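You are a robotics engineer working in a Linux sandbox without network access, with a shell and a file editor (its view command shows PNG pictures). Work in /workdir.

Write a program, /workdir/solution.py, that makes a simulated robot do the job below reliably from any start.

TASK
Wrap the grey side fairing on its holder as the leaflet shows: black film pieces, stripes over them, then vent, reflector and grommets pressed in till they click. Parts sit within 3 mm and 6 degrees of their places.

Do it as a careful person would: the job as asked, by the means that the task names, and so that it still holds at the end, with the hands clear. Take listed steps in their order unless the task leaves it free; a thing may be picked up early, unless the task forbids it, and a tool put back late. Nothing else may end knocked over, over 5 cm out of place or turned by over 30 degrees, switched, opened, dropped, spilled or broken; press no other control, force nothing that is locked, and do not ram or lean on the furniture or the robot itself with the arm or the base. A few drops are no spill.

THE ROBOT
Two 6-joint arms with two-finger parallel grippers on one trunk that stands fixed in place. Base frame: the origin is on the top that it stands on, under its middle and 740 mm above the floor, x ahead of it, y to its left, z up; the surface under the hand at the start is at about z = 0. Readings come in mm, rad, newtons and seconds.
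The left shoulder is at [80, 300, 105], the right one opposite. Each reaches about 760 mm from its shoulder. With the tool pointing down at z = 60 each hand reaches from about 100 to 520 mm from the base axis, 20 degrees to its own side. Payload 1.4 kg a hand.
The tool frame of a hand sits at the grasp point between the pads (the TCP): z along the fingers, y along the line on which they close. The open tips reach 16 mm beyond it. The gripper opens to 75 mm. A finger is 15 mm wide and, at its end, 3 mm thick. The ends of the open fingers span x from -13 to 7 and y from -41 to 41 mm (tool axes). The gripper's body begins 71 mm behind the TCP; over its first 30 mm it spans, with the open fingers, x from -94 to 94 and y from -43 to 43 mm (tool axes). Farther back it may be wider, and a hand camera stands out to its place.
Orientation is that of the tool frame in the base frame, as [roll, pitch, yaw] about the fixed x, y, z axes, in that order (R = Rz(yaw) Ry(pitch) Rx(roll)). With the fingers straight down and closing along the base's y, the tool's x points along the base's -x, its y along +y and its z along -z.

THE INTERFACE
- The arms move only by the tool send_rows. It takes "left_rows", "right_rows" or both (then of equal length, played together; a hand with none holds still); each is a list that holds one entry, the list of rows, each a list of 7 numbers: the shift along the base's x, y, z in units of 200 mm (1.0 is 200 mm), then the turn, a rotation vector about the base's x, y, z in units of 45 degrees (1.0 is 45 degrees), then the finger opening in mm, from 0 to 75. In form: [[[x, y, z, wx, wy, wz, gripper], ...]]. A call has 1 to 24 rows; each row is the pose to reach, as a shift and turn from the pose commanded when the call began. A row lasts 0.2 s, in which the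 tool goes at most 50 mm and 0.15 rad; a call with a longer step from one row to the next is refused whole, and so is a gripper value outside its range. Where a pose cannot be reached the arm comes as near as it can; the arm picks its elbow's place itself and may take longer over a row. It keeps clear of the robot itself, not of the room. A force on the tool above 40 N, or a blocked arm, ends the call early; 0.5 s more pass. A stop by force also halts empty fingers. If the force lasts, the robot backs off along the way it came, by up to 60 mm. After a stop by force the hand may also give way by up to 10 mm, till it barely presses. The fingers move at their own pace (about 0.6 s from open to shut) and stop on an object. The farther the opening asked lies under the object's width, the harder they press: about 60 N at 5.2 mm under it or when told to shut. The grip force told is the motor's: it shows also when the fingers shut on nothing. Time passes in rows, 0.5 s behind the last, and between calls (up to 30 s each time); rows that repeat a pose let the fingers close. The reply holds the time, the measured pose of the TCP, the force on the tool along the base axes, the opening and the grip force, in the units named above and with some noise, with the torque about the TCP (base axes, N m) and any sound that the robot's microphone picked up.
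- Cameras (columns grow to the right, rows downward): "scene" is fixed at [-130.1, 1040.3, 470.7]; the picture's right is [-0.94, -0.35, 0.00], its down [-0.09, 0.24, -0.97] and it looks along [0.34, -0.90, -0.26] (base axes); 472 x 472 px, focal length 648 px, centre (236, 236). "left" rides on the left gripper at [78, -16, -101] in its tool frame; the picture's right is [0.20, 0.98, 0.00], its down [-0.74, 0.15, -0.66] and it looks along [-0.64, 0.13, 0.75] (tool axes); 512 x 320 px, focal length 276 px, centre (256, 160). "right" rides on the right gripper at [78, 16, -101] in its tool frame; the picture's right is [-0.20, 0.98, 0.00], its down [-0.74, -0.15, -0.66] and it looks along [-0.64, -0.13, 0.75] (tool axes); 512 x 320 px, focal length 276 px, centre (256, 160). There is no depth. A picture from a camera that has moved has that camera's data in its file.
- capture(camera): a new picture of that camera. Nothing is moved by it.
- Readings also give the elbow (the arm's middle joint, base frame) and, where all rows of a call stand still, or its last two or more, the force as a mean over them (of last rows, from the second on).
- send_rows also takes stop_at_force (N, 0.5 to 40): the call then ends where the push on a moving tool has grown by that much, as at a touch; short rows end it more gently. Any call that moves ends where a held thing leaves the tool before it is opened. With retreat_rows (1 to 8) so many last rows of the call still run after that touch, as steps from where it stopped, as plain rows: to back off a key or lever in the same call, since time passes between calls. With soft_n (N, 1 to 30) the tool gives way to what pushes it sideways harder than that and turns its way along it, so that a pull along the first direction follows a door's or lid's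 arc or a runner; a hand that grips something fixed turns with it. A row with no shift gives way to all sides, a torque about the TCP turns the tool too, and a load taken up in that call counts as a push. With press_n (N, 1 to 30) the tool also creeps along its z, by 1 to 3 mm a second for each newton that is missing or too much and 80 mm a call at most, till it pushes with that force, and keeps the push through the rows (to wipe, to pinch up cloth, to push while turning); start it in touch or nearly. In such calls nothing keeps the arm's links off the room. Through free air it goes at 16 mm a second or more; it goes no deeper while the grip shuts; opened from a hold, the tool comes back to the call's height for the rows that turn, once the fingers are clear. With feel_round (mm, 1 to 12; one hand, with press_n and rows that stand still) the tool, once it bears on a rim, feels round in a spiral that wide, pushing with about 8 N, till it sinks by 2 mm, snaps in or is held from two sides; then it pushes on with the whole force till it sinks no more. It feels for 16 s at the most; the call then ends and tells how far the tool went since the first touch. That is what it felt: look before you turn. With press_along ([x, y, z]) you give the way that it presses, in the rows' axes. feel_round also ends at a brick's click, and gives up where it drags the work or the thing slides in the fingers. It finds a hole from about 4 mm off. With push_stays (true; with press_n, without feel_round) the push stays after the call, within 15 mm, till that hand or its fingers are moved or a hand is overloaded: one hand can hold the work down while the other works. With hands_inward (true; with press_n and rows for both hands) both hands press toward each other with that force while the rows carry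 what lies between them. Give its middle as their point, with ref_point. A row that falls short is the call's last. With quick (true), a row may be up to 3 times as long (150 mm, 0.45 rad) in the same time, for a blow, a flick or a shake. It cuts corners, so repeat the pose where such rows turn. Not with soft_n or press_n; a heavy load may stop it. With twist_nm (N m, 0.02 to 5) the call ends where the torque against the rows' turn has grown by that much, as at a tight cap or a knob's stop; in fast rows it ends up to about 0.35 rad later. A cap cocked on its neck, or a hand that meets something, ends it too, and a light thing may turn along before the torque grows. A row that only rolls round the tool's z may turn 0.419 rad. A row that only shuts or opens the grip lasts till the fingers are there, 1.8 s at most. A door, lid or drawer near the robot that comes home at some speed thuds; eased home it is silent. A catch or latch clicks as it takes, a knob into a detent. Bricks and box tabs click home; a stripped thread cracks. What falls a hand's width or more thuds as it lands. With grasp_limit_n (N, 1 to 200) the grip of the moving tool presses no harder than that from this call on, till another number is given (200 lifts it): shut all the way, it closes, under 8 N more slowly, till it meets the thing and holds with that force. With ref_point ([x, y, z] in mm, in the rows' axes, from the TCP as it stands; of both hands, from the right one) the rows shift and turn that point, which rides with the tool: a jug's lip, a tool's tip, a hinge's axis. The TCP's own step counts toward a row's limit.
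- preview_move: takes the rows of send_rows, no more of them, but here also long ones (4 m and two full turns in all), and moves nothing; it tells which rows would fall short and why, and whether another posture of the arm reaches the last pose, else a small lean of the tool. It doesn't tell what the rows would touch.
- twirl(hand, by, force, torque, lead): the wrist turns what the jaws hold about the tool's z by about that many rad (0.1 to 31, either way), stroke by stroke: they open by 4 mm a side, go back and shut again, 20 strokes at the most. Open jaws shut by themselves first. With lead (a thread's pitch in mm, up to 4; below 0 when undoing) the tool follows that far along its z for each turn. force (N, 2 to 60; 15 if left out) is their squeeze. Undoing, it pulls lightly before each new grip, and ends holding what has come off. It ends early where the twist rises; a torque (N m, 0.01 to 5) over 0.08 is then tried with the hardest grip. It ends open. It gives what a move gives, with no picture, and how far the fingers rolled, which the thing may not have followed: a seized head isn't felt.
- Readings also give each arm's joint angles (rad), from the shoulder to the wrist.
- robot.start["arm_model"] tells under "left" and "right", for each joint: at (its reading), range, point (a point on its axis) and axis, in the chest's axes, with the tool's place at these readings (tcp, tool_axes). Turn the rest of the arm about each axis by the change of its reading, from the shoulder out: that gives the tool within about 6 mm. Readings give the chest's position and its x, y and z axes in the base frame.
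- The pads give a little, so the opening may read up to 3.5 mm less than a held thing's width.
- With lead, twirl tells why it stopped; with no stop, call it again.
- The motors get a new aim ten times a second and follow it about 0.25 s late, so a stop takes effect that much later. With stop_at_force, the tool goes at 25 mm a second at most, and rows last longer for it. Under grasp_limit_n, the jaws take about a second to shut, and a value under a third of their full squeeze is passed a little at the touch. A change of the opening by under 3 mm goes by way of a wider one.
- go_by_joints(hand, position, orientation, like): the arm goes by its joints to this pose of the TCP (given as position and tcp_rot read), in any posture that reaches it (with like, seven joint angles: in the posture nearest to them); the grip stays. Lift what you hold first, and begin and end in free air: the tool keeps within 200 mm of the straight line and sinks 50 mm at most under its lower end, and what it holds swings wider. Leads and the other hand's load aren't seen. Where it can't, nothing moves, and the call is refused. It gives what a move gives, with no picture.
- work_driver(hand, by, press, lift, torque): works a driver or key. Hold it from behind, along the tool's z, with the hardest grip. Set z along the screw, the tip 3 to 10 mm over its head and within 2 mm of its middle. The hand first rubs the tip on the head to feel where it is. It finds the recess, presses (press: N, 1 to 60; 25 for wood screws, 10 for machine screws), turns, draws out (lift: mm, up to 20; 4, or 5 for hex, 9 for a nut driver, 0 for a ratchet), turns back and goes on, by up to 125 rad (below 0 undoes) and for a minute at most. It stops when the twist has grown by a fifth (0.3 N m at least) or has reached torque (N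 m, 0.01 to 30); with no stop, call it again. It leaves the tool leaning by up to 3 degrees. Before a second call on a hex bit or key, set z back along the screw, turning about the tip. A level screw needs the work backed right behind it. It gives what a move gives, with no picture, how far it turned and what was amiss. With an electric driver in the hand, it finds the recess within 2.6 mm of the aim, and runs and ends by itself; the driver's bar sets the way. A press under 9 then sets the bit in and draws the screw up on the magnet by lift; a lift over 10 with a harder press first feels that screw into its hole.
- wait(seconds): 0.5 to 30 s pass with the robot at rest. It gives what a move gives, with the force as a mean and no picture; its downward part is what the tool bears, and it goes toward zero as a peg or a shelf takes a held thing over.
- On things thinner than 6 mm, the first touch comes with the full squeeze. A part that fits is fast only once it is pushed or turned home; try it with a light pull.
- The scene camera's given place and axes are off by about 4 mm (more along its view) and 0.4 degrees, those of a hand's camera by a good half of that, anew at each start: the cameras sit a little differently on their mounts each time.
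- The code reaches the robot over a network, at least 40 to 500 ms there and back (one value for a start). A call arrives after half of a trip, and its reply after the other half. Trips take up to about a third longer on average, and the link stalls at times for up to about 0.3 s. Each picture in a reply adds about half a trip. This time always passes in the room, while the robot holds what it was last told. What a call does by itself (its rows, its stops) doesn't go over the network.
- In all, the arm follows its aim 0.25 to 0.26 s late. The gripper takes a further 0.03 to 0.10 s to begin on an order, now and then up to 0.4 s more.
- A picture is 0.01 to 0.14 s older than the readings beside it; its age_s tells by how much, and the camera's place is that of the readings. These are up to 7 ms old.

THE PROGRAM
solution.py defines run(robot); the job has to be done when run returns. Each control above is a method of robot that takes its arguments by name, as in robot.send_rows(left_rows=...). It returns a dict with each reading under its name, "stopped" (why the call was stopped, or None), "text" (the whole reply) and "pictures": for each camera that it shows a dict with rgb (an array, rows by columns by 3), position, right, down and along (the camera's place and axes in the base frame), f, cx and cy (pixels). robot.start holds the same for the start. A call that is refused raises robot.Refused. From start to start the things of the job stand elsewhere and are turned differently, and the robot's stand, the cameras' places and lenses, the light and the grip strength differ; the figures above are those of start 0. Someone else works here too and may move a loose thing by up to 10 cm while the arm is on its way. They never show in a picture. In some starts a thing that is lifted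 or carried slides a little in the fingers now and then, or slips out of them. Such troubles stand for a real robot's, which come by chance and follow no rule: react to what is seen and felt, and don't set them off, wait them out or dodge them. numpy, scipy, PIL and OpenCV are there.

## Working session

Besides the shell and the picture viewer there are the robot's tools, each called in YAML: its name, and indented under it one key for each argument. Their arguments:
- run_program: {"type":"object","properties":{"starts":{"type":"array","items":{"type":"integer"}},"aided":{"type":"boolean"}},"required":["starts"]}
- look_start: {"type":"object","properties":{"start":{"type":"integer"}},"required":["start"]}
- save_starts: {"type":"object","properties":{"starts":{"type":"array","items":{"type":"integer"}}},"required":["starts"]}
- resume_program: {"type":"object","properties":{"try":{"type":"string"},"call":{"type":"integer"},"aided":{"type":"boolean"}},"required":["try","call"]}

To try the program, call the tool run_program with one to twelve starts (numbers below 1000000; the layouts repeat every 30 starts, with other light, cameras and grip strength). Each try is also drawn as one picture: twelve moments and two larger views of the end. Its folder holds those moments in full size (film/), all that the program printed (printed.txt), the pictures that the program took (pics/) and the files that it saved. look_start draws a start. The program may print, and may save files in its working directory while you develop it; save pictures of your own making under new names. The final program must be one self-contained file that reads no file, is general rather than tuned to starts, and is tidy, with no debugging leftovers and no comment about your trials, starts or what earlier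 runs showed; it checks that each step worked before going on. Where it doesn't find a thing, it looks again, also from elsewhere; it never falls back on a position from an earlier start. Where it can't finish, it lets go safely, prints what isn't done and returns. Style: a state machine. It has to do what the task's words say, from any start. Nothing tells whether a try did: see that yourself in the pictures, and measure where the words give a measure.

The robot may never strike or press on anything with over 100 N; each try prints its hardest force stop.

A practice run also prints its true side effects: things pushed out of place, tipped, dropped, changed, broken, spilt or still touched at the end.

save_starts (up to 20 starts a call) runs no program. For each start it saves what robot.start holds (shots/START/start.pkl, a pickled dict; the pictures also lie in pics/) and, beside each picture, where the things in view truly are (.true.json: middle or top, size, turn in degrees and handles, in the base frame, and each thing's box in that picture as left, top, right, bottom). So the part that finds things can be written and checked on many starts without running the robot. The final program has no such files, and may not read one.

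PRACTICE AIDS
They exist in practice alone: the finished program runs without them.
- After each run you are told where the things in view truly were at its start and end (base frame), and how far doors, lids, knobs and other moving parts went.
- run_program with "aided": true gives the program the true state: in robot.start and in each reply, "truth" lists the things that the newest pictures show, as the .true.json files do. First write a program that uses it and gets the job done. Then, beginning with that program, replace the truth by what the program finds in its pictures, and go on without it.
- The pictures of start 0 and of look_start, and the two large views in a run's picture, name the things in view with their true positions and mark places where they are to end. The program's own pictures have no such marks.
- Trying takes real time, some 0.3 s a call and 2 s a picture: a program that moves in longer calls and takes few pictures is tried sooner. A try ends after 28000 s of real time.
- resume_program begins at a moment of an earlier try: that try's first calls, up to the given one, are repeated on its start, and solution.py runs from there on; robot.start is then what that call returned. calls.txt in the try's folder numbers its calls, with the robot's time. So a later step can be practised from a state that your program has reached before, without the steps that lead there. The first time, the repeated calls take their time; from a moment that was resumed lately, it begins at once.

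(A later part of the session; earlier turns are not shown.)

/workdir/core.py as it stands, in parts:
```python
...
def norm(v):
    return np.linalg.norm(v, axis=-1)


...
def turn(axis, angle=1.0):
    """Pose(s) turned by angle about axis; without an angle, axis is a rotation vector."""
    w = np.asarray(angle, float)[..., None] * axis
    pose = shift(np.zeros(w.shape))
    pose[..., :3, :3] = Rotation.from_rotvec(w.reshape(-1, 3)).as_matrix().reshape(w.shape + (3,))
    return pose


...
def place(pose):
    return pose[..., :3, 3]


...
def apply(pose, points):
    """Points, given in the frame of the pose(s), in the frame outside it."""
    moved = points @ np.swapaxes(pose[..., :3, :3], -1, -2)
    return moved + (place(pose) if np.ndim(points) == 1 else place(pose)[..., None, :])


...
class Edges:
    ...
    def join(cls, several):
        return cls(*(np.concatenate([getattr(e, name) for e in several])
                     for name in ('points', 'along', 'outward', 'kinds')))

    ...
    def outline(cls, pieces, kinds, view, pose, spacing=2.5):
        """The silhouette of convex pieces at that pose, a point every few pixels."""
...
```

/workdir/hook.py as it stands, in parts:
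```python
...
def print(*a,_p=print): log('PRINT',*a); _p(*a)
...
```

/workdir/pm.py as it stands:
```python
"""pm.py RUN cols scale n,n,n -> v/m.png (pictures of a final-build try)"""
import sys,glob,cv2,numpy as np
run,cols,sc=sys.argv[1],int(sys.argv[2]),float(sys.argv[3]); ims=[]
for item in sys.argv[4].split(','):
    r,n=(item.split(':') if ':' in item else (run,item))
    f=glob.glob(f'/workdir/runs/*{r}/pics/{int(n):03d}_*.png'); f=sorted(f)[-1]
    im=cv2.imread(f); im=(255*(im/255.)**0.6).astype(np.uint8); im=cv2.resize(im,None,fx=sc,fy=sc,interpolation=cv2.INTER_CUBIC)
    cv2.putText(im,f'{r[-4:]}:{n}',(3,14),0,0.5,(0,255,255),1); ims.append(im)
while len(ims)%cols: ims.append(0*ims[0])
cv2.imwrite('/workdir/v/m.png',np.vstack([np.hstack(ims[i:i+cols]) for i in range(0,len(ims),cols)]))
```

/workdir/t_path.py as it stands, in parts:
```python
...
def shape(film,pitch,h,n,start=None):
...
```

View /workdir/v/m.png

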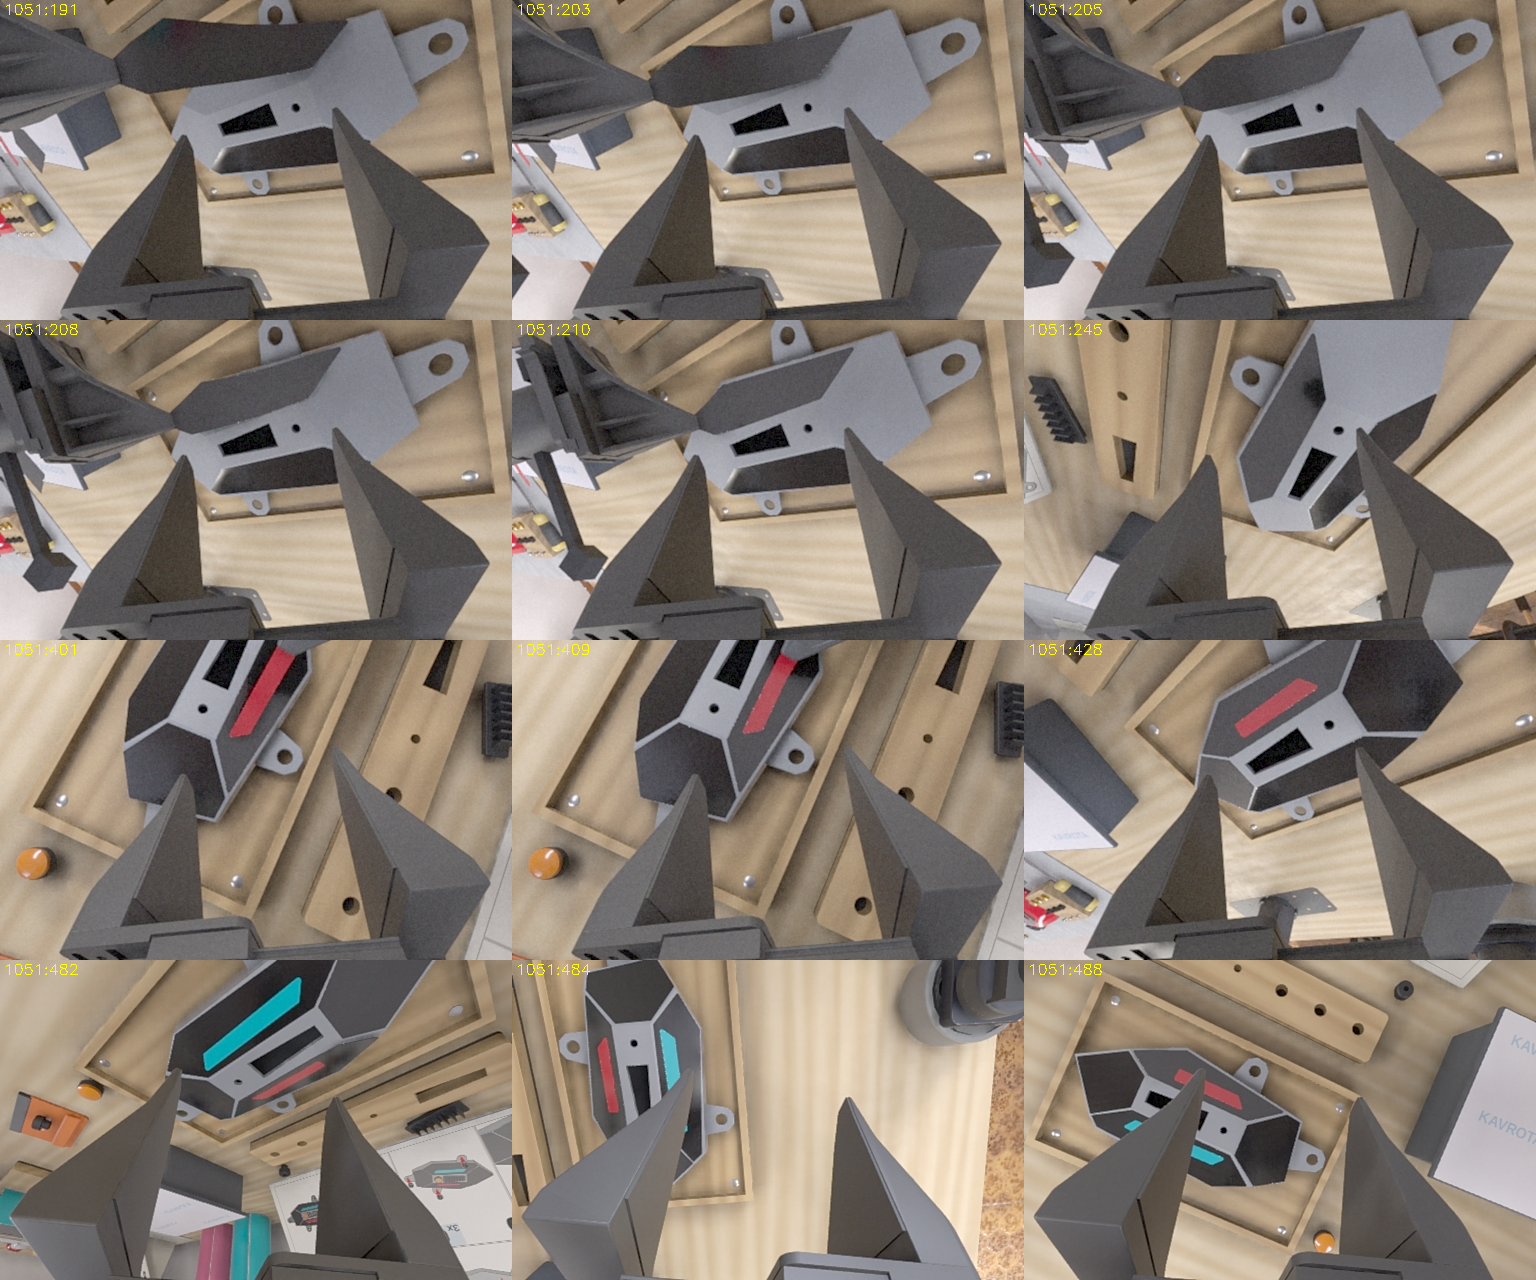

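```bash
cd /workdir && python3 pm.py 070_start1051 3 1 521,524,533,547,582,591,595,630,668,705,746,795
```

```text
(no output)
```

View /workdir/v/m.png

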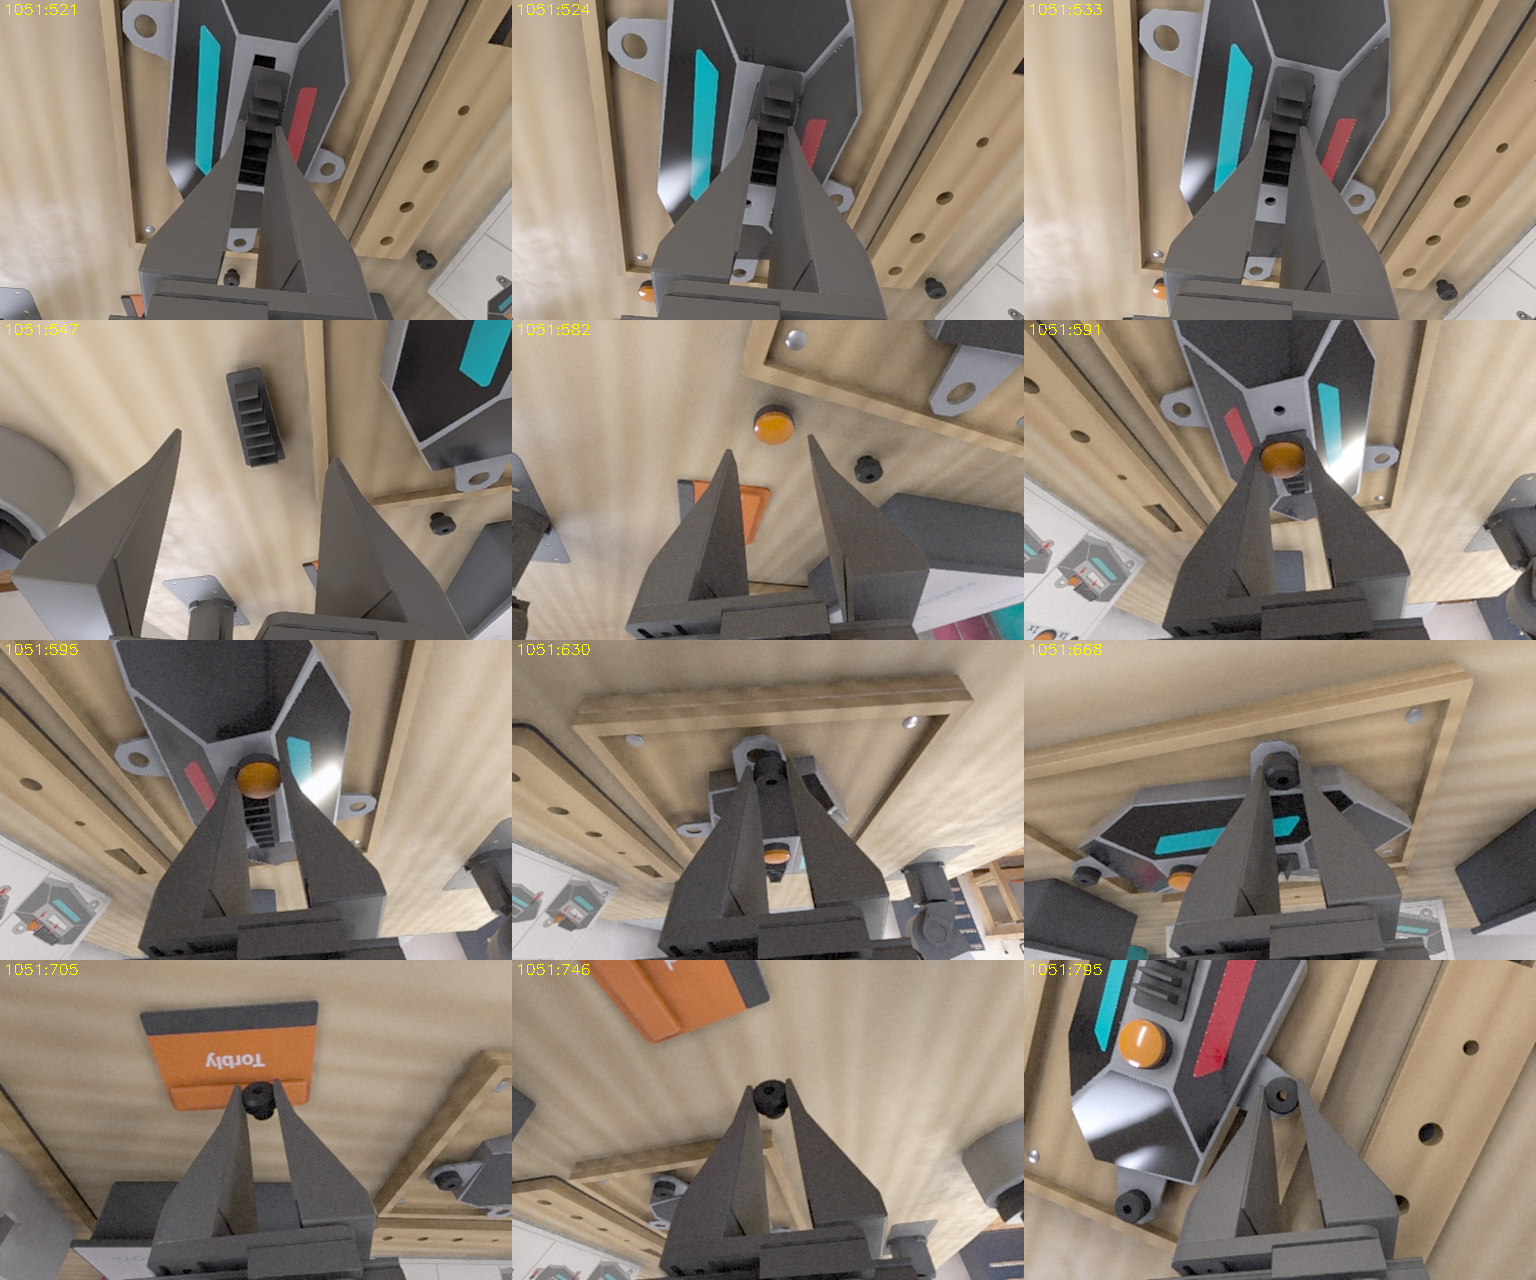

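```bash
cd /workdir && python3 - <<'EOF'
import cv2,numpy as np,glob
def g(im): return (255*(im/255.)**0.55).astype(np.uint8)
def crop(f,x,y,w,h,S=480):
    im=g(cv2.imread(f))[y:y+h,x:x+w]; im=cv2.resize(im,(S,S),interpolation=cv2.INTER_CUBIC); cv2.putText(im,f[-24:],(3,14),0,0.5,(0,255,255),1); return im
R='runs/070_start1051/'
print(cv2.imread(R+'film/11_1605s.png').shape)
H,W=cv2.imread(R+'film/11_1605s.png').shape[:2]
c=lambda f: crop(f,int(W*0.4),int(H*0.39),int(W*0.28),int(H*0.28))
ims=[c(R+'film/08_990s.png'),c(R+'film/11_1605s.png'),crop(R+'pics/533_left.png',230,10,130,130),crop(R+'pics/795_right.png',100,80,180,180),crop(R+'pics/245_right.png',190,0,200,200),crop(R+'pics/482_left.png',230,40,160,160)]
cv2.imwrite('v/m.png',np.vstack([np.hstack(ims[:3]),np.hstack(ims[3:])]))
EOF
grep -n "class Film" -A75 src/d_things.py | cut -c1-170; python3 - <<'EOF'
import json,glob
f=sorted(glob.glob('/workdir/shots/0/pics/*.true.json'))[0]; print(open(f).read()[:900])
EOF
```

```text
(400, 640, 3)
44:class Film:
45-    """A film piece. Its frame lies in its middle, with x pointing away from the tab.
46-
47-    target is its place on the fairing and on_liner its place on its hand's liner block. It bends
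48-    like a chain of plates. The fingertips reach to x = held on the first plate, hinge before its end.
49-    It creeps back by creep as it is pinned and let go.
50-    A shape of the film is its shift (x, y) and heading from the target, its sideways lean, and
51-    the slopes of its plates.
52-    """
53-
54-    def __init__(self, name, hand, facet, lane, kind=DARK_GREY, stripe=None, creep=0.0):
55-        self.name, self.hand, self.facet, self.kind = name, hand, facet, kind
56-        self.creep = creep
57-        plane = plane_through(FACETS[facet])
58-        self.target = frame(FACETS[facet].mean(0), SIDE[hand] * X, plane[:3])
59-        if stripe is None:
60-            outline = inset(apply(inv(self.target), FACETS[facet]) * (1, 1, 0), 1.5)
61-            middle = (outline.min(0) + outline.max(0)) / 2
62-            self.outline, self.target = outline - middle, self.target @ shift(middle)
63-        else:
64-            x, y, length, slant = stripe
65-            self.target[:3, 3] = x, y, (plane[3] - plane[:2] @ (x, y)) / plane[2]
66-            self.outline = np.array([(u * (length - abs(slant)) / 2 + v * slant / 2, 6 * v, 0)
67-                                     for u, v in ((-1, -1), (1, -1), (1, 1), (-1, 1))])
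68-        self.length = np.ptp(self.outline[:, 0])
69-        self.on_liner = shift([self.length / 2 - 108, lane, 70.5])
70-        self.broad = np.ptp(self.outline[:, 1]) > 55
71-        self.joints = np.linspace(-0.5, 0.5, round(self.length / 23.5) + 1) * self.length
72-        self.held = min(self.joints[1] - 9.5, self.joints[0] + 14)
73-        self.hinge, self.free = self.joints[1] - self.held, self.length / 2 - self.held
74-        low, high = self.span(self.held - 4)
75-        leeway = max((high - low) / 2 - 12, 0)
76-        foremost = self.outline[self.outline[:, 0].argmin(), 1]
77-        self.hold = vec(self.held, np.clip(foremost, (low + high) / 2 - leeway, (low + high) / 2 + leeway), 0)
78-
79-    def span(self, x):
80-        """From where to where in y the film reaches at x."""
81-        ys = [a[1] + (b[1] - a[1]) * (x - a[0]) / (b[0] - a[0]) for a, b in sides(self.outline)
82-              if (a[0] <= x) != (b[0] <= x)]
83-        return min(ys), max(ys)
84-
85-    def line(self, slopes):
86-        """How far the end of each plate is ahead of and below the hold."""
87-        lengths = np.diff(np.r_[self.held, self.joints[1:]])
88-        return np.cumsum(np.c_[np.cos(slopes), np.sin(slopes)] * lengths[:, None], 0)
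89-
90-    @functools.lru_cache(None)
91-    def droop(self, pitch, height=np.inf):
92-        """The plates' slopes when the tab is held at this pitch and height over a surface."""
93-        link = self.joints[1] - self.joints[0]
94-        widths, hinges = (vec(*(np.ptp(self.span(x)) for x in self.joints[1:-1] + off)) for off in (link / 2, 0.01))
95-
96-        def slopes(bends):
97-            return pitch + np.r_[0, np.cumsum(bends)]
98-
99-        def energy(bends):
100-            down = self.line(slopes(bends))[:, 1]
101-            return ((BENDING_LENGTH / link) ** 3 * hinges @ bends ** 2 - widths @ (down[1:] + down[:-1]) / link
102-                    + 10 * (np.maximum(down - height, 0) ** 2).sum())
103-
104-        return slopes(minimize(energy, np.r_[-pitch, np.zeros(len(hinges) - 1)]).x)
105-
106-    @functools.lru_cache(None)
107-    def heights(self, pitch):
108-        """How high over a surface the tab is when the film lies flat, rests on its far end, and hangs free."""
109-        heights = np.linspace(0.2, 1, 17) * self.line(self.droop(pitch))[-1, 1]
110-        lying = 4 + 10 * np.sin(pitch)
111-        resting = np.interp(RESTING_SLOPE, [self.droop(pitch, height)[-1] for height in heights], heights)
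112-        return lying, max(resting, lying + 3), heights[-1]
113-
114-    def bent(self, shape, points):
115-        """Where points of the film are, in the target's frame, when it has that shape."""
116-        x, y, heading, lean, *slopes = shape
117-        back, up = (np.interp(points[..., 0], self.joints,
118-                              np.r_[np.cumsum((np.diff(self.joints) * part(slopes))[::-1])[::-1], 0])
119-                    for part in (np.cos, np.sin))
{"time_s": 0.0, "things": [{"name": "long black film piece", "centre": [366.0, -440.0, 70.0], "size": [166.0, 42.0, 0.0], "yaw": -175.0, "tilt": 0, "foot_top_z": [70.0, 71.0]}, {"name": "teal vinyl stripe", "centre": [350.0, -600.0, 70.0], "size": [102.0, 12.0, 0.0], "yaw": -175.0, "tilt": 0, "foot_top_z": [70.0, 71.0]}, {"name": "tapered black film piece", "centre": [260.0, 109.0, 70.0], "size": [156.0, 41.0, 0.0], "yaw": -12.0, "tilt": 0, "foot_top_z": [70.0, 71.0]}, {"name": "red vinyl stripe", "centre": [256.0, 271.0, 70.0], "size": [80.0, 12.0, 0.0], "yaw": -12.0, "tilt": 0, "foot_top_z": [68.0, 71.0]}, {"name": "pointed black film piece", "centre": [242.0, 194.0, 70.0], "size": [75.0, 71.0, 0.0], "yaw": -12.0, "tilt": 0, "foot_top_z": [70.0, 71.0]}, {"name": "short black film piece", "centre": [321.0, -525.0, 70.0], "size": [61.0, 81.0, 0.0], "yaw": -175.0, "tilt": 0, "foot_top_z":
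```

View /workdir/v/m.png

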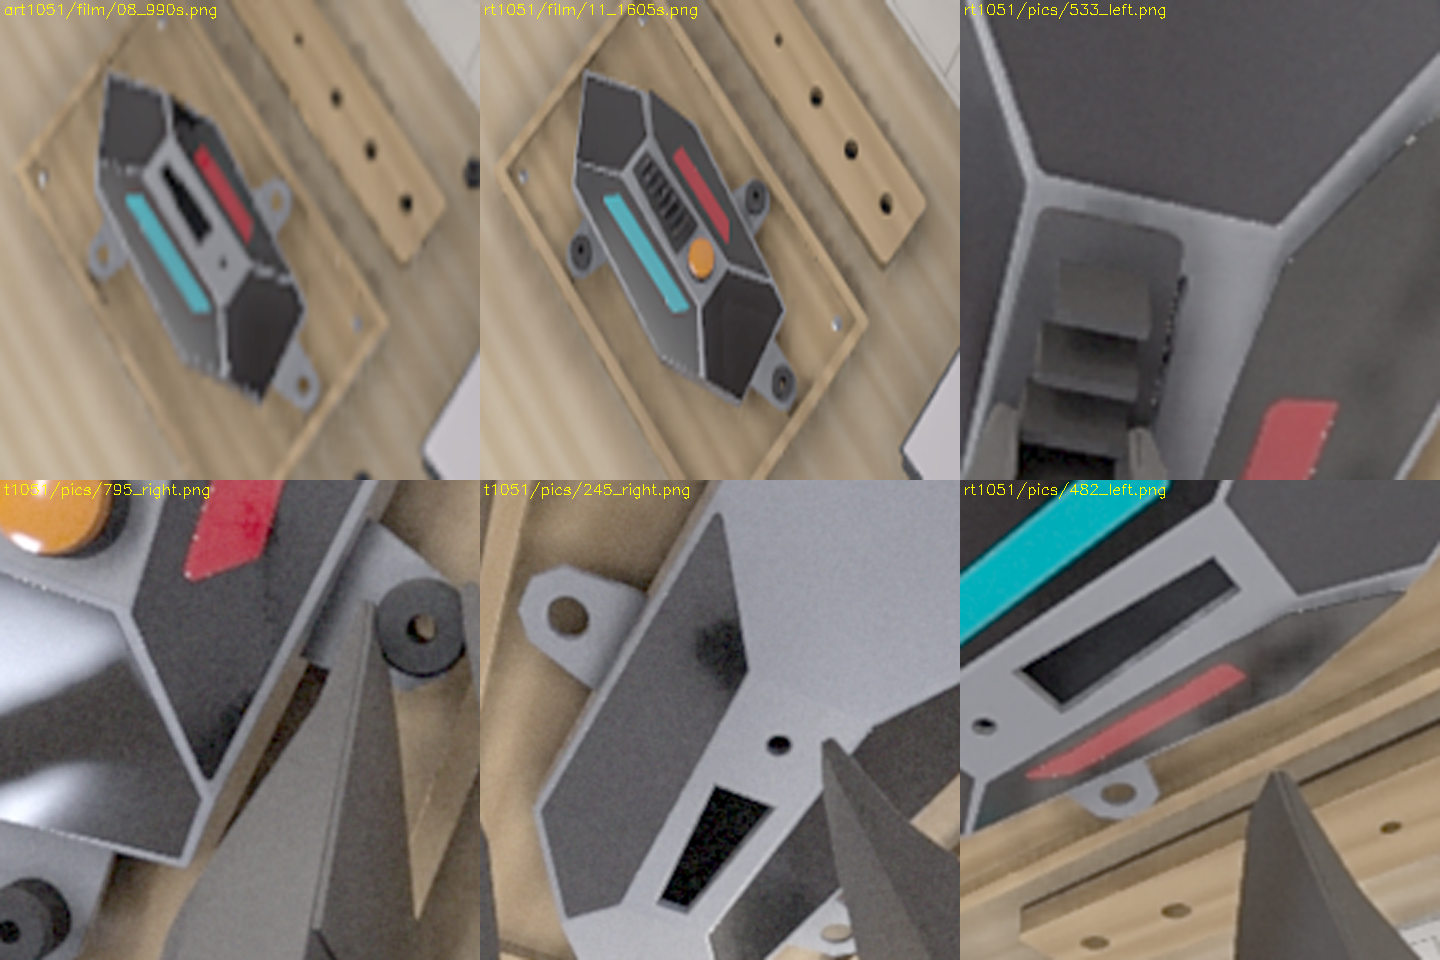

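```bash
cd /workdir && cat > ev70.py <<'EOF'
import numpy as np, core as c
# true end positions (x,y,z,yaw) as reported
T={
1050:dict(long=(232,-180,35,-91),teal=(239,-181,38,-89),tapered=(306,-187,35,-89),red=(301,-186,38,-89),pointed=(265,-98,35,-90),short=(271,-266,34,-89),vent=(270,-170),refl=(270,-219),g=[(336,-220),(199,-139)]),
1051:dict(long=(282,71,35,-91),teal=(288,71,38,-89),tapered=(357,63,40,-90),red=(350,64,38,-90),pointed=(314,155,34,-90),short=(320,-16,33,-88),vent=(319,82),refl=(319,33),g=[(248,113),(385,31),(327,-62)]),
1052:dict(long=(281,-26,35,-90),teal=(289,-30,38,-90),tapered=(355,-38,36,-89),red=(350,-36,38,-91),pointed=(315,53,34,-90),short=(322,-117,34,-89),vent=(319,-19),refl=(319,-68),g=[(385,-70),(327,-163),(248,12)]),
1053:dict(long=(283,-29,35,-90),teal=(290,-31,38,-90),tapered=(356,-37,35,-89),red=(351,-35,38,-90),pointed=(315,54,34,-90),short=(322,-115,34,-89),vent=(320,-20),refl=(321,-69),g=[(387,-70),(249,11),(329,-163)]),
1054:dict(long=(282,-31,35,-91),teal=(289,-30,38,-90),tapered=(356,-38,36,-89),pointed=(315,55,34,-89),short=(321,-117,33,-87),vent=(320,-19),g=[(250,12),(328,-163),(386,-70)]),
1055:dict(long=(282,-76,35,-89),teal=(288,-79,38,-90),tapered=(356,-87,35,-89),pointed=(314,6,34,-89),short=(323,-165,34,-89),vent=(320,-69),refl=(320,-118),g=[(386,-120),(328,-213),(249,-38)]),
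1056:dict(long=(282,-30,35,-90),teal=(291,-30,38,-89),tapered=(356,-36,36,-90),red=(351,-36,38,-90),pointed=(314,54,34,-89),vent=(321,-20),refl=(321,-69),g=[(329,-163),(387,-70),(249,11)]),
1057:dict(long=(283,-228,35,-90),teal=(289,-230,38,-90),tapered=(356,-237,35,-90),red=(350,-234,38,-90),pointed=(314,-146,34,-89),short=(322,-316,34,-90),vent=(320,-219),refl=(320,-268),g=[(249,-189),(386,-270),(329,-363)]),
1058:dict(long=(282,-77,35,-91),teal=(289,-79,38,-90),tapered=(357,-85,35,-89),red=(350,-85,38,-90),pointed=(315,4,35,-90),short=(321,-165,34,-89),vent=(320,-68),refl=(320,-117),g=[(386,-119),(328,-212),(250,-37)]),
1059:dict(long=(283,70,35,-91),teal=(290,69,39,-89),tapered=(358,63,35,-89),red=(350,64,38,-90),pointed=(314,153,34,-89),short=(321,-16,34,-90),vent=(320,80),refl=(320,31),g=[(386,29),(328,-64),(249,111)]),
1060:dict(long=(281,-78,35,-90),teal=(288,-79,38,-90),tapered=(355,-85,36,-89),red=(350,-85,38,-91),pointed=(313,4,34,-89),vent=(319,-68),refl=(319,-117),g=[(327,-212),(248,-37),(385,-119)]),
1061:dict(long=(282,-30,35,-90),teal=(289,-31,38,-90),tapered=(356,-38,36,-89),red=(350,-36,38,-90),pointed=(315,53,34,-90),short=(320,-118,33,-89),vent=(320,-20),refl=(319,-69),g=[(249,11),(327,-164)]),
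}
F=c.turn(c.Z,-np.pi/2)
places={k:c.apply(F,np.array(v,float))[:2] for p in c.PARTS for k,v in p.places.items()}
print({k:v.round(1) for k,v in places.items()})
for s,t in T.items():
    pts=[np.array(v,float) for v in [t['vent']]+([t['refl']] if 'refl' in t else [])+t['g']]
    o=pts[0]-places['vent']
    offs=np.array([p-min(places.values(),key=lambda q:np.linalg.norm(p-o-q)) for p in pts]); o=offs.mean(0)
    out=[]
    for f in c.FILMS:
        k=f.name.split()[0]
        if k in t:
            d=np.array(t[k][:3])-c.apply(F,c.place(f.target))-(*o,0)
            out.append(f'{k} {d[0]:+.1f},{d[1]:+.1f},{d[2]:+.0f} |{np.linalg.norm(d[:2]):.1f}|')
        else: out.append(k+' ---')
    print(s,o.round(1),'  '.join(out))
EOF
python3 ev70.py; sed -n 1,62p src/f_find.py; sed -n 84,135p src/f_find.py
```

```text
{'vent': array([ 2.7, 21.4]), 'reflector': array([  2.8, -27.4]), 'grommet 1': array([ 68.3, -29.4]), 'grommet 2': array([  10.5, -122. ]), 'grommet 3': array([-68. ,  52.4])}
1050 [ 267.3 -191.3] long +0.2,+0.5,+0 |0.5|  tapered -1.7,-0.5,+0 |1.8|  pointed -1.7,-3.7,+1 |4.1|  short +0.5,-0.4,+0 |0.7|  red +0.7,+0.2,+1 |0.7|  teal -1.1,-0.3,+0 |1.2|
1051 [316.3  60.4] long +1.2,-0.2,+0 |1.2|  tapered +0.2,-2.2,+5 |2.2|  pointed -1.7,-2.4,+0 |2.9|  short +0.5,-2.1,-1 |2.2|  red +0.7,-1.5,+1 |1.6|  teal -1.2,+0.0,+0 |1.2|
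1052 [316.3 -40.6] long +0.2,+3.8,+0 |3.8|  tapered -1.8,-2.2,+1 |2.8|  pointed -0.7,-3.4,+0 |3.4|  short +2.5,-2.1,+0 |3.2|  red +0.7,-0.5,+1 |0.8|  teal -0.2,+0.0,+0 |0.2|
1053 [317.9 -41.2] long +0.6,+1.4,+0 |1.5|  tapered -2.4,-0.6,+0 |2.4|  pointed -2.3,-1.8,+0 |2.9|  short +0.9,+0.5,+0 |1.0|  red +0.1,+1.1,+1 |1.1|  teal -0.8,-0.4,+0 |0.9|
1054 [317.6 -40.6] long -0.1,-1.2,+0 |1.2|  tapered -2.0,-2.2,+1 |3.0|  pointed -2.0,-1.4,+0 |2.4|  short +0.2,-2.1,-1 |2.1|  red ---  teal -1.5,+0.0,+0 |1.5|
1055 [317.3 -90.6] long +0.2,+3.8,+0 |3.8|  tapered -1.8,-1.2,+0 |2.1|  pointed -2.7,-0.4,+0 |2.7|  short +2.5,-0.1,+0 |2.5|  red ---  teal -2.2,+1.0,+0 |2.4|
1056 [318.1 -41.2] long -0.6,+0.4,+0 |0.8|  tapered -2.6,+0.4,+1 |2.6|  pointed -3.5,-1.8,+0 |3.9|  short ---  red -0.1,+0.1,+1 |0.2|  teal +0.0,+0.6,+0 |0.6|
1057 [ 317.5 -240.8] long +1.0,+2.0,+0 |2.2|  tapered -2.0,-1.0,+0 |2.2|  pointed -2.9,-2.2,+0 |3.6|  short +1.3,-0.9,+0 |1.6|  red -0.5,+1.7,+1 |1.8|  teal -1.4,+0.2,+0 |1.4|
1058 [317.5 -89.6] long -0.0,+1.8,+0 |1.8|  tapered -1.0,-0.2,+0 |1.0|  pointed -1.9,-3.4,+1 |3.9|  short +0.3,-1.1,+0 |1.1|  red -0.5,-0.5,+1 |0.7|  teal -1.4,+0.0,+0 |1.4|
1059 [317.3  58.4] long +1.2,+0.8,+0 |1.4|  tapered +0.2,-0.2,+0 |0.3|  pointed -2.7,-2.4,+0 |3.6|  short +0.5,-0.1,+0 |0.5|  red -0.3,+0.5,+1 |0.6|  teal -0.2,+0.0,+1 |0.2|
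1060 [316.3 -89.6] long +0.2,+0.8,+0 |0.8|  tapered -1.8,-0.2,+1 |1.8|  pointed -2.7,-3.4,+0 |4.3|  short ---  red +0.7,-0.5,+1 |0.8|  teal -1.2,+0.0,+0 |1.2|
1061 [316.7 -41.6] long +0.7,+0.8,+0 |1.1|  tapered -1.2,-1.2,+1 |1.7|  pointed -1.1,-2.4,+0 |2.6|  short +0.1,-2.1,-1 |2.1|  red +0.3,+0.5,+1 |0.6|  teal -0.6,+0.0,+0 |0.6|
# ---------------------------------------------------------------------------- finding things

FREE = vec(30, 30, 30, 0.15, 0.15, 0.15)
NEARLY_KNOWN = vec(3, 3, 2, 0.015, 0.015, 0.015)


def step_up(value, level, width):
    return np.clip((value - level) / width + 0.5, 0, 1)


def whiteness(light, warm, red):
    return 2 * step_up(light, 0.75, 0.3) * step_up(-np.hypot(warm, red), -0.22, 0.12) - 1


def finger_edges(view, pose):
    pieces = finger_pieces(view.opening)
    edges = Edges.outline(pieces, [DARK_GREY] * len(pieces), view, pose)
    return edges[edges.points[:, 2] > -50]


def fairing_edges(view, pose, done):
    """The edges that the fairing shows when the things in done are on it."""
    eye = apply(inv(pose), view.eye)
    rim, foot = Edges.polygon(RIM, GREY, 4), Edges.polygon(FOOT, GREY, 4)
    several = [rim[rim.facing(eye) < 0], foot[foot.facing(eye) > 0.1]]
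    wrapped = {film.facet for film in FILMS if film.name in done}
    for name, facet in FACETS.items():
        if name not in wrapped:
            several.append(Edges.line(facet[-1], facet[0], CREASE, 4))
            if not wrapped:
                several.append(Edges.line(facet[0], facet[1], CREASE, 4))
    for film in FILMS[:4]:
        if film.name in done:
            edges = Edges.polygon(film.outline, DARK, 4).at(done[film.name])
            several.append(edges[edges.points[:, 2] > 41])
    openings = [Edges.circle(hole, 5.4, WOODEN) for k, hole in enumerate(LUG_HOLES) if f'grommet {k + 1}' not in done]
    if 'vent' not in done:
        openings += [Edges.polygon(SLOT, DARK, 3), Edges.circle(REFLECTOR_HOLE, 3.3, DARK)]
    edges = Edges.join(several + [e[e.facing(eye) > -0.1] for e in openings])
    return edges[~FAIRING.hides(edges.points, eye)]


def dark_things(done):
    """The outlines of what is dark on the fairing when the things in done are on it."""
    return ([SLOT] + [apply(done[film.name], film.outline) for film in FILMS if film.name in done]
            + [apply(done[hole], part.points) for part in PARTS for hole in part.places if hole in done])


def fit_fairing(view, guess, done, spread=FREE, reaches=(10, 7, 5, 3, 2, 2)):
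    """The fairing's pose in the view, or None."""
    fit = Fit([view], lambda v, pose: fairing_edges(v, pose, done), guess, spread, reaches)
    return fit if fit.found >= 45 and fit.share > 0.62 else None


def spot_fairing(view, low, high):
    """Looks for the grey fairing on its wooden holder in this area."""
    pose, score = match_plan(view, 28, low, high, lambda light, warm, red: 1 - 2 * step_up(warm, 0.22, 0.15),
                             [(TRAY * 1.1, -0.6), (FOOT, 1)], deg(np.arange(-120, -59, 5)))
    return fit_fairing(view, pose, (), reaches=(16, 12, 10, 7, 5, 3, 2, 2)) if score > 0.3 else None


def fit_block(view, guess, films, spread=FREE, reaches=(10, 7, 5, 3, 2, 2)):
def film_coloured(film, light, warm, red):
    if film.kind == RED:
        return (red > 0.7) & (light < 1)
    return (red < -0.6) if film.kind == TEAL else (light < 0.62) & (abs(warm) < 0.4)


def fit_film(view, film, target, expected):
    """The shape, near the expected one, of a film whose far end rests on the fairing; or None."""
    slopes = expected[4:]
    flat = Edges.polygon(film.outline, film.kind, 2)
    flat = flat[flat.points[:, 0] > (film.held if slopes.any() else -np.inf)]
    height = np.r_[0, 0, 0, 0, np.diff(film.joints) * np.cos(slopes)]
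    prior = (np.diag(np.r_[10, 15, 0.2, 0.04, 0.03, np.where(slopes[1:] > 0.02, 0.07, 0.02)] ** -2.0)
             + np.outer(height, height) / 2.5 ** 2)

    def placed(shape, points):
        return apply(target, film.bent(shape, points))

    def fitted(shape):
        for reach in (10, 7, 5, 3, 2, 2):
            edges = flat[view.shows(placed(shape, flat.points))]
            if len(edges) < 20:
                return 0, 0, shape
            points, along, outward = (placed(shape, edges.points + 0.3 * way)
                                      for way in (0, edges.along, edges.outward))
            seen = Edges(points, unit(along - points), unit(outward - points), edges.kinds)
            normal, misses, found = search_edges(view, seen, reach)
            moved = view.project(np.array([placed(shape + step, edges.points) for step in 1e-3 * np.eye(len(shape))]))
            rates = 1e3 * ((moved - view.project(points)) * normal).sum(-1).T
            step, _, count = best_step(rates, misses, found, reach, prior * 2.5, shape - expected)
            shape = shape + step
        return count, count / len(edges), shape

    swings = np.arange(-21, 22, 7) / film.free
    count, share, shape = max((fitted(expected + np.r_[x, -film.held * swing, swing, 0, 0 * slopes])
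                               for x in (0, -7, 7) for swing in swings), key=lambda fit: fit[0])
    inside = placed(shape, film.spots(5, 3))
    inside = inside[view.shows(inside)]
    if count < 20 or share < 0.55 or len(inside) < 4:
        return None
    return shape if film_coloured(film, *view.colours(view.project(inside))).mean() > 0.7 else None


def part_colours(view):
    """For each pixel, how much it looks like black plastic, and how much like the reflector's lens."""
    light, warm, red = view.colours()
    return (step_up(-light, -0.5, 0.14) * step_up(-warm, -0.33, 0.14),
            step_up(warm, 0.88, 0.2) * step_up(-red / np.maximum(warm, 0.1), -0.615, 0.04))


def spot_parts(view):
    """Blobs that may be loose parts: for each its place, its kind and how unlike that kind it is."""
```

```bash
cd /workdir && sed -n 1,75p src/c_see.py && grep -n "class Fit" -A45 src/c_see.py && python3 -c "
import core as c,numpy as np
for f in c.FILMS: print(f.name,np.ptp(f.outline,axis=0).round(1),f.on_liner[:2,3].round(1), f.outline[:,:2].round(1).tolist())"
```

```text
# ---------------------------------------------------------------------------------- pictures

WIDTH, HEIGHT = 512, 320
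WOOD = vec(1.22, 1.04, 0.74)
# What marks an edge: weights on the rise, from inside to outside, of brightness, warmth and redness.
DARK = [(3.3, 0, 0)] * 2
BRIGHT = [(-3.3, 0, 0)] * 2
CREASE = [(9, 0, 0), (-9, 0, 0)]
GREY = [(0, 3.5, 0)] * 2
WOODEN = [(0, -3.5, 0)] * 2
DARK_GREY = [(3.3, 0, 0), (0, 3.5, 0)]
RED = [(0, 0, -1.5)] * 2
TEAL = [(0, 0, 1.8)] * 2
ORANGE = [(0, -1.2, 0)] * 2


def sample(image, pixels):
    """The image at pixels[n, ..., 2]."""
    flat = (pixels.reshape(len(pixels), -1, 2) - 0.5).astype(np.float32)
    values = cv2.remap(image, flat[..., 0], flat[..., 1], cv2.INTER_LINEAR, borderMode=cv2.BORDER_REPLICATE)
    return values.reshape(pixels.shape[:-1] + image.shape[2:])


def fill(image, polygon, value=1):
    points = np.round((np.clip(polygon, -4000, 4000) - 0.5) * 8).astype(np.int32)
    cv2.fillConvexPoly(image, cv2.convexHull(points), value, cv2.LINE_8, 3)


def wood_colour(rgb):
    """Colour of the bench in this picture, or None if too little of it shows."""
    pixels = cv2.blur(rgb, (3, 3))[::3, ::3].reshape(-1, 3) + 3.0
    warm, red = np.log(pixels[:, 0] / pixels[:, 2]), np.log(pixels[:, 0] / pixels[:, 1])
    wood = (warm > 0.34) & (warm < 0.75) & (red > 0.08) & (red < 0.36) & (pixels[:, 1] > 30)
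    return np.median(pixels[wood], 0) if wood.mean() > 0.05 else None


class View:
    """A picture as brightness (the bench is 1), warmth and redness, with its camera's pose."""

    def __init__(self, rgb, wood, focal, camera):
        r, g, b = cv2.split((rgb * (WOOD / wood)).astype(np.float32))
        self.layers = np.dstack([(r + g + b) / 3, cv2.GaussianBlur(r - b, (0, 0), 0.6),
                                 cv2.GaussianBlur(r - g, (0, 0), 0.6)])
        self.focal, self.camera = focal, camera
        self.covered = np.zeros((HEIGHT, WIDTH), np.uint8)

    @property
    def eye(self):
        return place(self.camera)

    def depth(self, points):
        return (points - self.eye) @ self.camera[:3, 2]

    def project(self, points):
        p = (points - self.eye) @ self.camera[:3, :3]
        return p[..., :2] / np.maximum(p[..., 2:], 1) * self.focal + (WIDTH / 2, HEIGHT / 2)

    def ray(self, pixels):
        flat = (pixels - vec(WIDTH / 2, HEIGHT / 2)) / self.focal
        return unit(flat @ self.camera[:3, :2].T + self.camera[:3, 2])

    def on_level(self, pixels, z):
        ray = self.ray(pixels)
        return self.eye + ray * (z - self.eye[2]) / np.minimum(ray[..., 2:], -1e-3)

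    def shows(self, points, border=3):
        """Which points are in the picture and not behind the robot."""
        pixels = self.project(points)
        inside = ((pixels > border) & (pixels < (WIDTH - border, HEIGHT - border))).all(-1)
        column, row = np.moveaxis(np.where(inside[..., None], pixels, 0).astype(int), -1, 0)
        return inside & (self.depth(points) > 20) & (self.covered[row, column] == 0)

    def cover(self, pieces, grow):
        mask = np.zeros_like(self.covered)
        for piece in pieces:
193:class Fit:
194-    """Fits a model's pose to the edges in some views.
195-
196-    edges_in(view, pose) gives the edges, in the model's frame, that the view should show. spread is
197-    how far the pose may stray from the first guess (shift and turn, model axes), and reaches are
198-    the search widths in pixels, one for each round.
199-    """
200-
201-    def __init__(self, views, edges_in, pose, spread, reaches):
202-        self.pose, prior = pose, np.diag(1 / np.square(spread))
203-        for reach in reaches:
204-            rows = [self._measure(view, edges_in(view, self.pose), reach) for view in views]
205-            slopes, misses, found = (np.concatenate(column) for column in zip(*rows))
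206-            step, self.info, self.found = best_step(slopes, misses, found, reach, prior, step_of(inv(pose) @ self.pose))
207-            self.pose = self.pose @ nudge(step)
208-        self.seen = len(found)
209-        self.share = self.found / max(self.seen, 1)
210-
211-    def _measure(self, view, edges, reach):
212-        edges = edges[view.shows(apply(self.pose, edges.points))]
213-        if not len(edges):
214-            return np.zeros((0, 6)), np.zeros(0), np.zeros(0, bool)
215-        placed = edges.at(self.pose)
216-        normal, misses, found = search_edges(view, placed, reach)
217-        pixels = view.project(placed.points)
218-        slope = np.stack([((view.project(placed.points + 0.1 * axis) - pixels) * normal).sum(1) / 0.1
219-                          for axis in self.pose[:3, :3].T], 1)
220-        return np.c_[slope, np.cross(edges.points, slope)], misses, found
221-
222-
223-def match_plan(view, z, low, high, evidence, pattern, headings, cell=4.0):
224-    """Finds a pattern on the level z within an area: its best pose and how well it matches.
225-
226-    evidence(light, warm, red) rates the picture's colours; pattern holds (polygon, weight) pairs,
227-    each drawn over the ones before it.
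228-    """
229-    x, y = np.meshgrid(np.arange(low[0], high[0], cell), np.arange(low[1], high[1], cell))
230-    points = np.dstack([x, y, np.full(x.shape, z)])
231-    plan = (evidence(*view.colours(view.project(points))) * view.shows(points)).astype(np.float32)
232-    half = int(max(norm(polygon[:, :2]).max() for polygon, _ in pattern) / cell) + 1
233-    best = (None, -np.inf)
234-    for heading in headings:
235-        kernel = np.zeros((2 * half + 1,) * 2, np.float32)
236-        for polygon, weight in pattern:
237-            fill(kernel, apply(turn(Z, heading), polygon)[:, :2] / cell + half + 0.5, weight)
238-        score = cv2.filter2D(plan, -1, kernel / abs(kernel).sum(), borderType=cv2.BORDER_CONSTANT)
long film [165.9  42.6   0. ] [-25.1  74.2] [[47.4, -21.3], [82.9, 3.0], [74.9, 13.1], [-50.1, 21.3], [-82.9, 3.4], [-53.4, -21.3]]
tapered film [156.5  40.8   0. ] [-29.8 -74.2] [[47.5, -20.4], [78.2, 4.1], [-35.4, 20.4], [-78.2, -4.2], [-53.4, -20.4]]
pointed film [75.6 70.8  0. ] [-70.2   8.2] [[37.8, 19.6], [11.3, 35.4], [-37.8, 9.6], [1.4, -35.4], [37.8, -12.4]]
short film [61.4 80.9  0. ] [-77.3  -5.9] [[30.7, 16.4], [-0.7, 40.4], [-30.7, 25.5], [-20.4, -38.3], [-3.3, -40.4], [30.7, -15.8]]
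red stripe [80. 12.  0.] [-68.   84.5] [[-30.0, -6.0], [40.0, -6.0], [30.0, 6.0], [-40.0, 6.0]]
teal stripe [102.  12.   0.] [-57.  -84.4] [[-51.0, -6.0], [41.0, -6.0], [51.0, 6.0], [-41.0, 6.0]]
```

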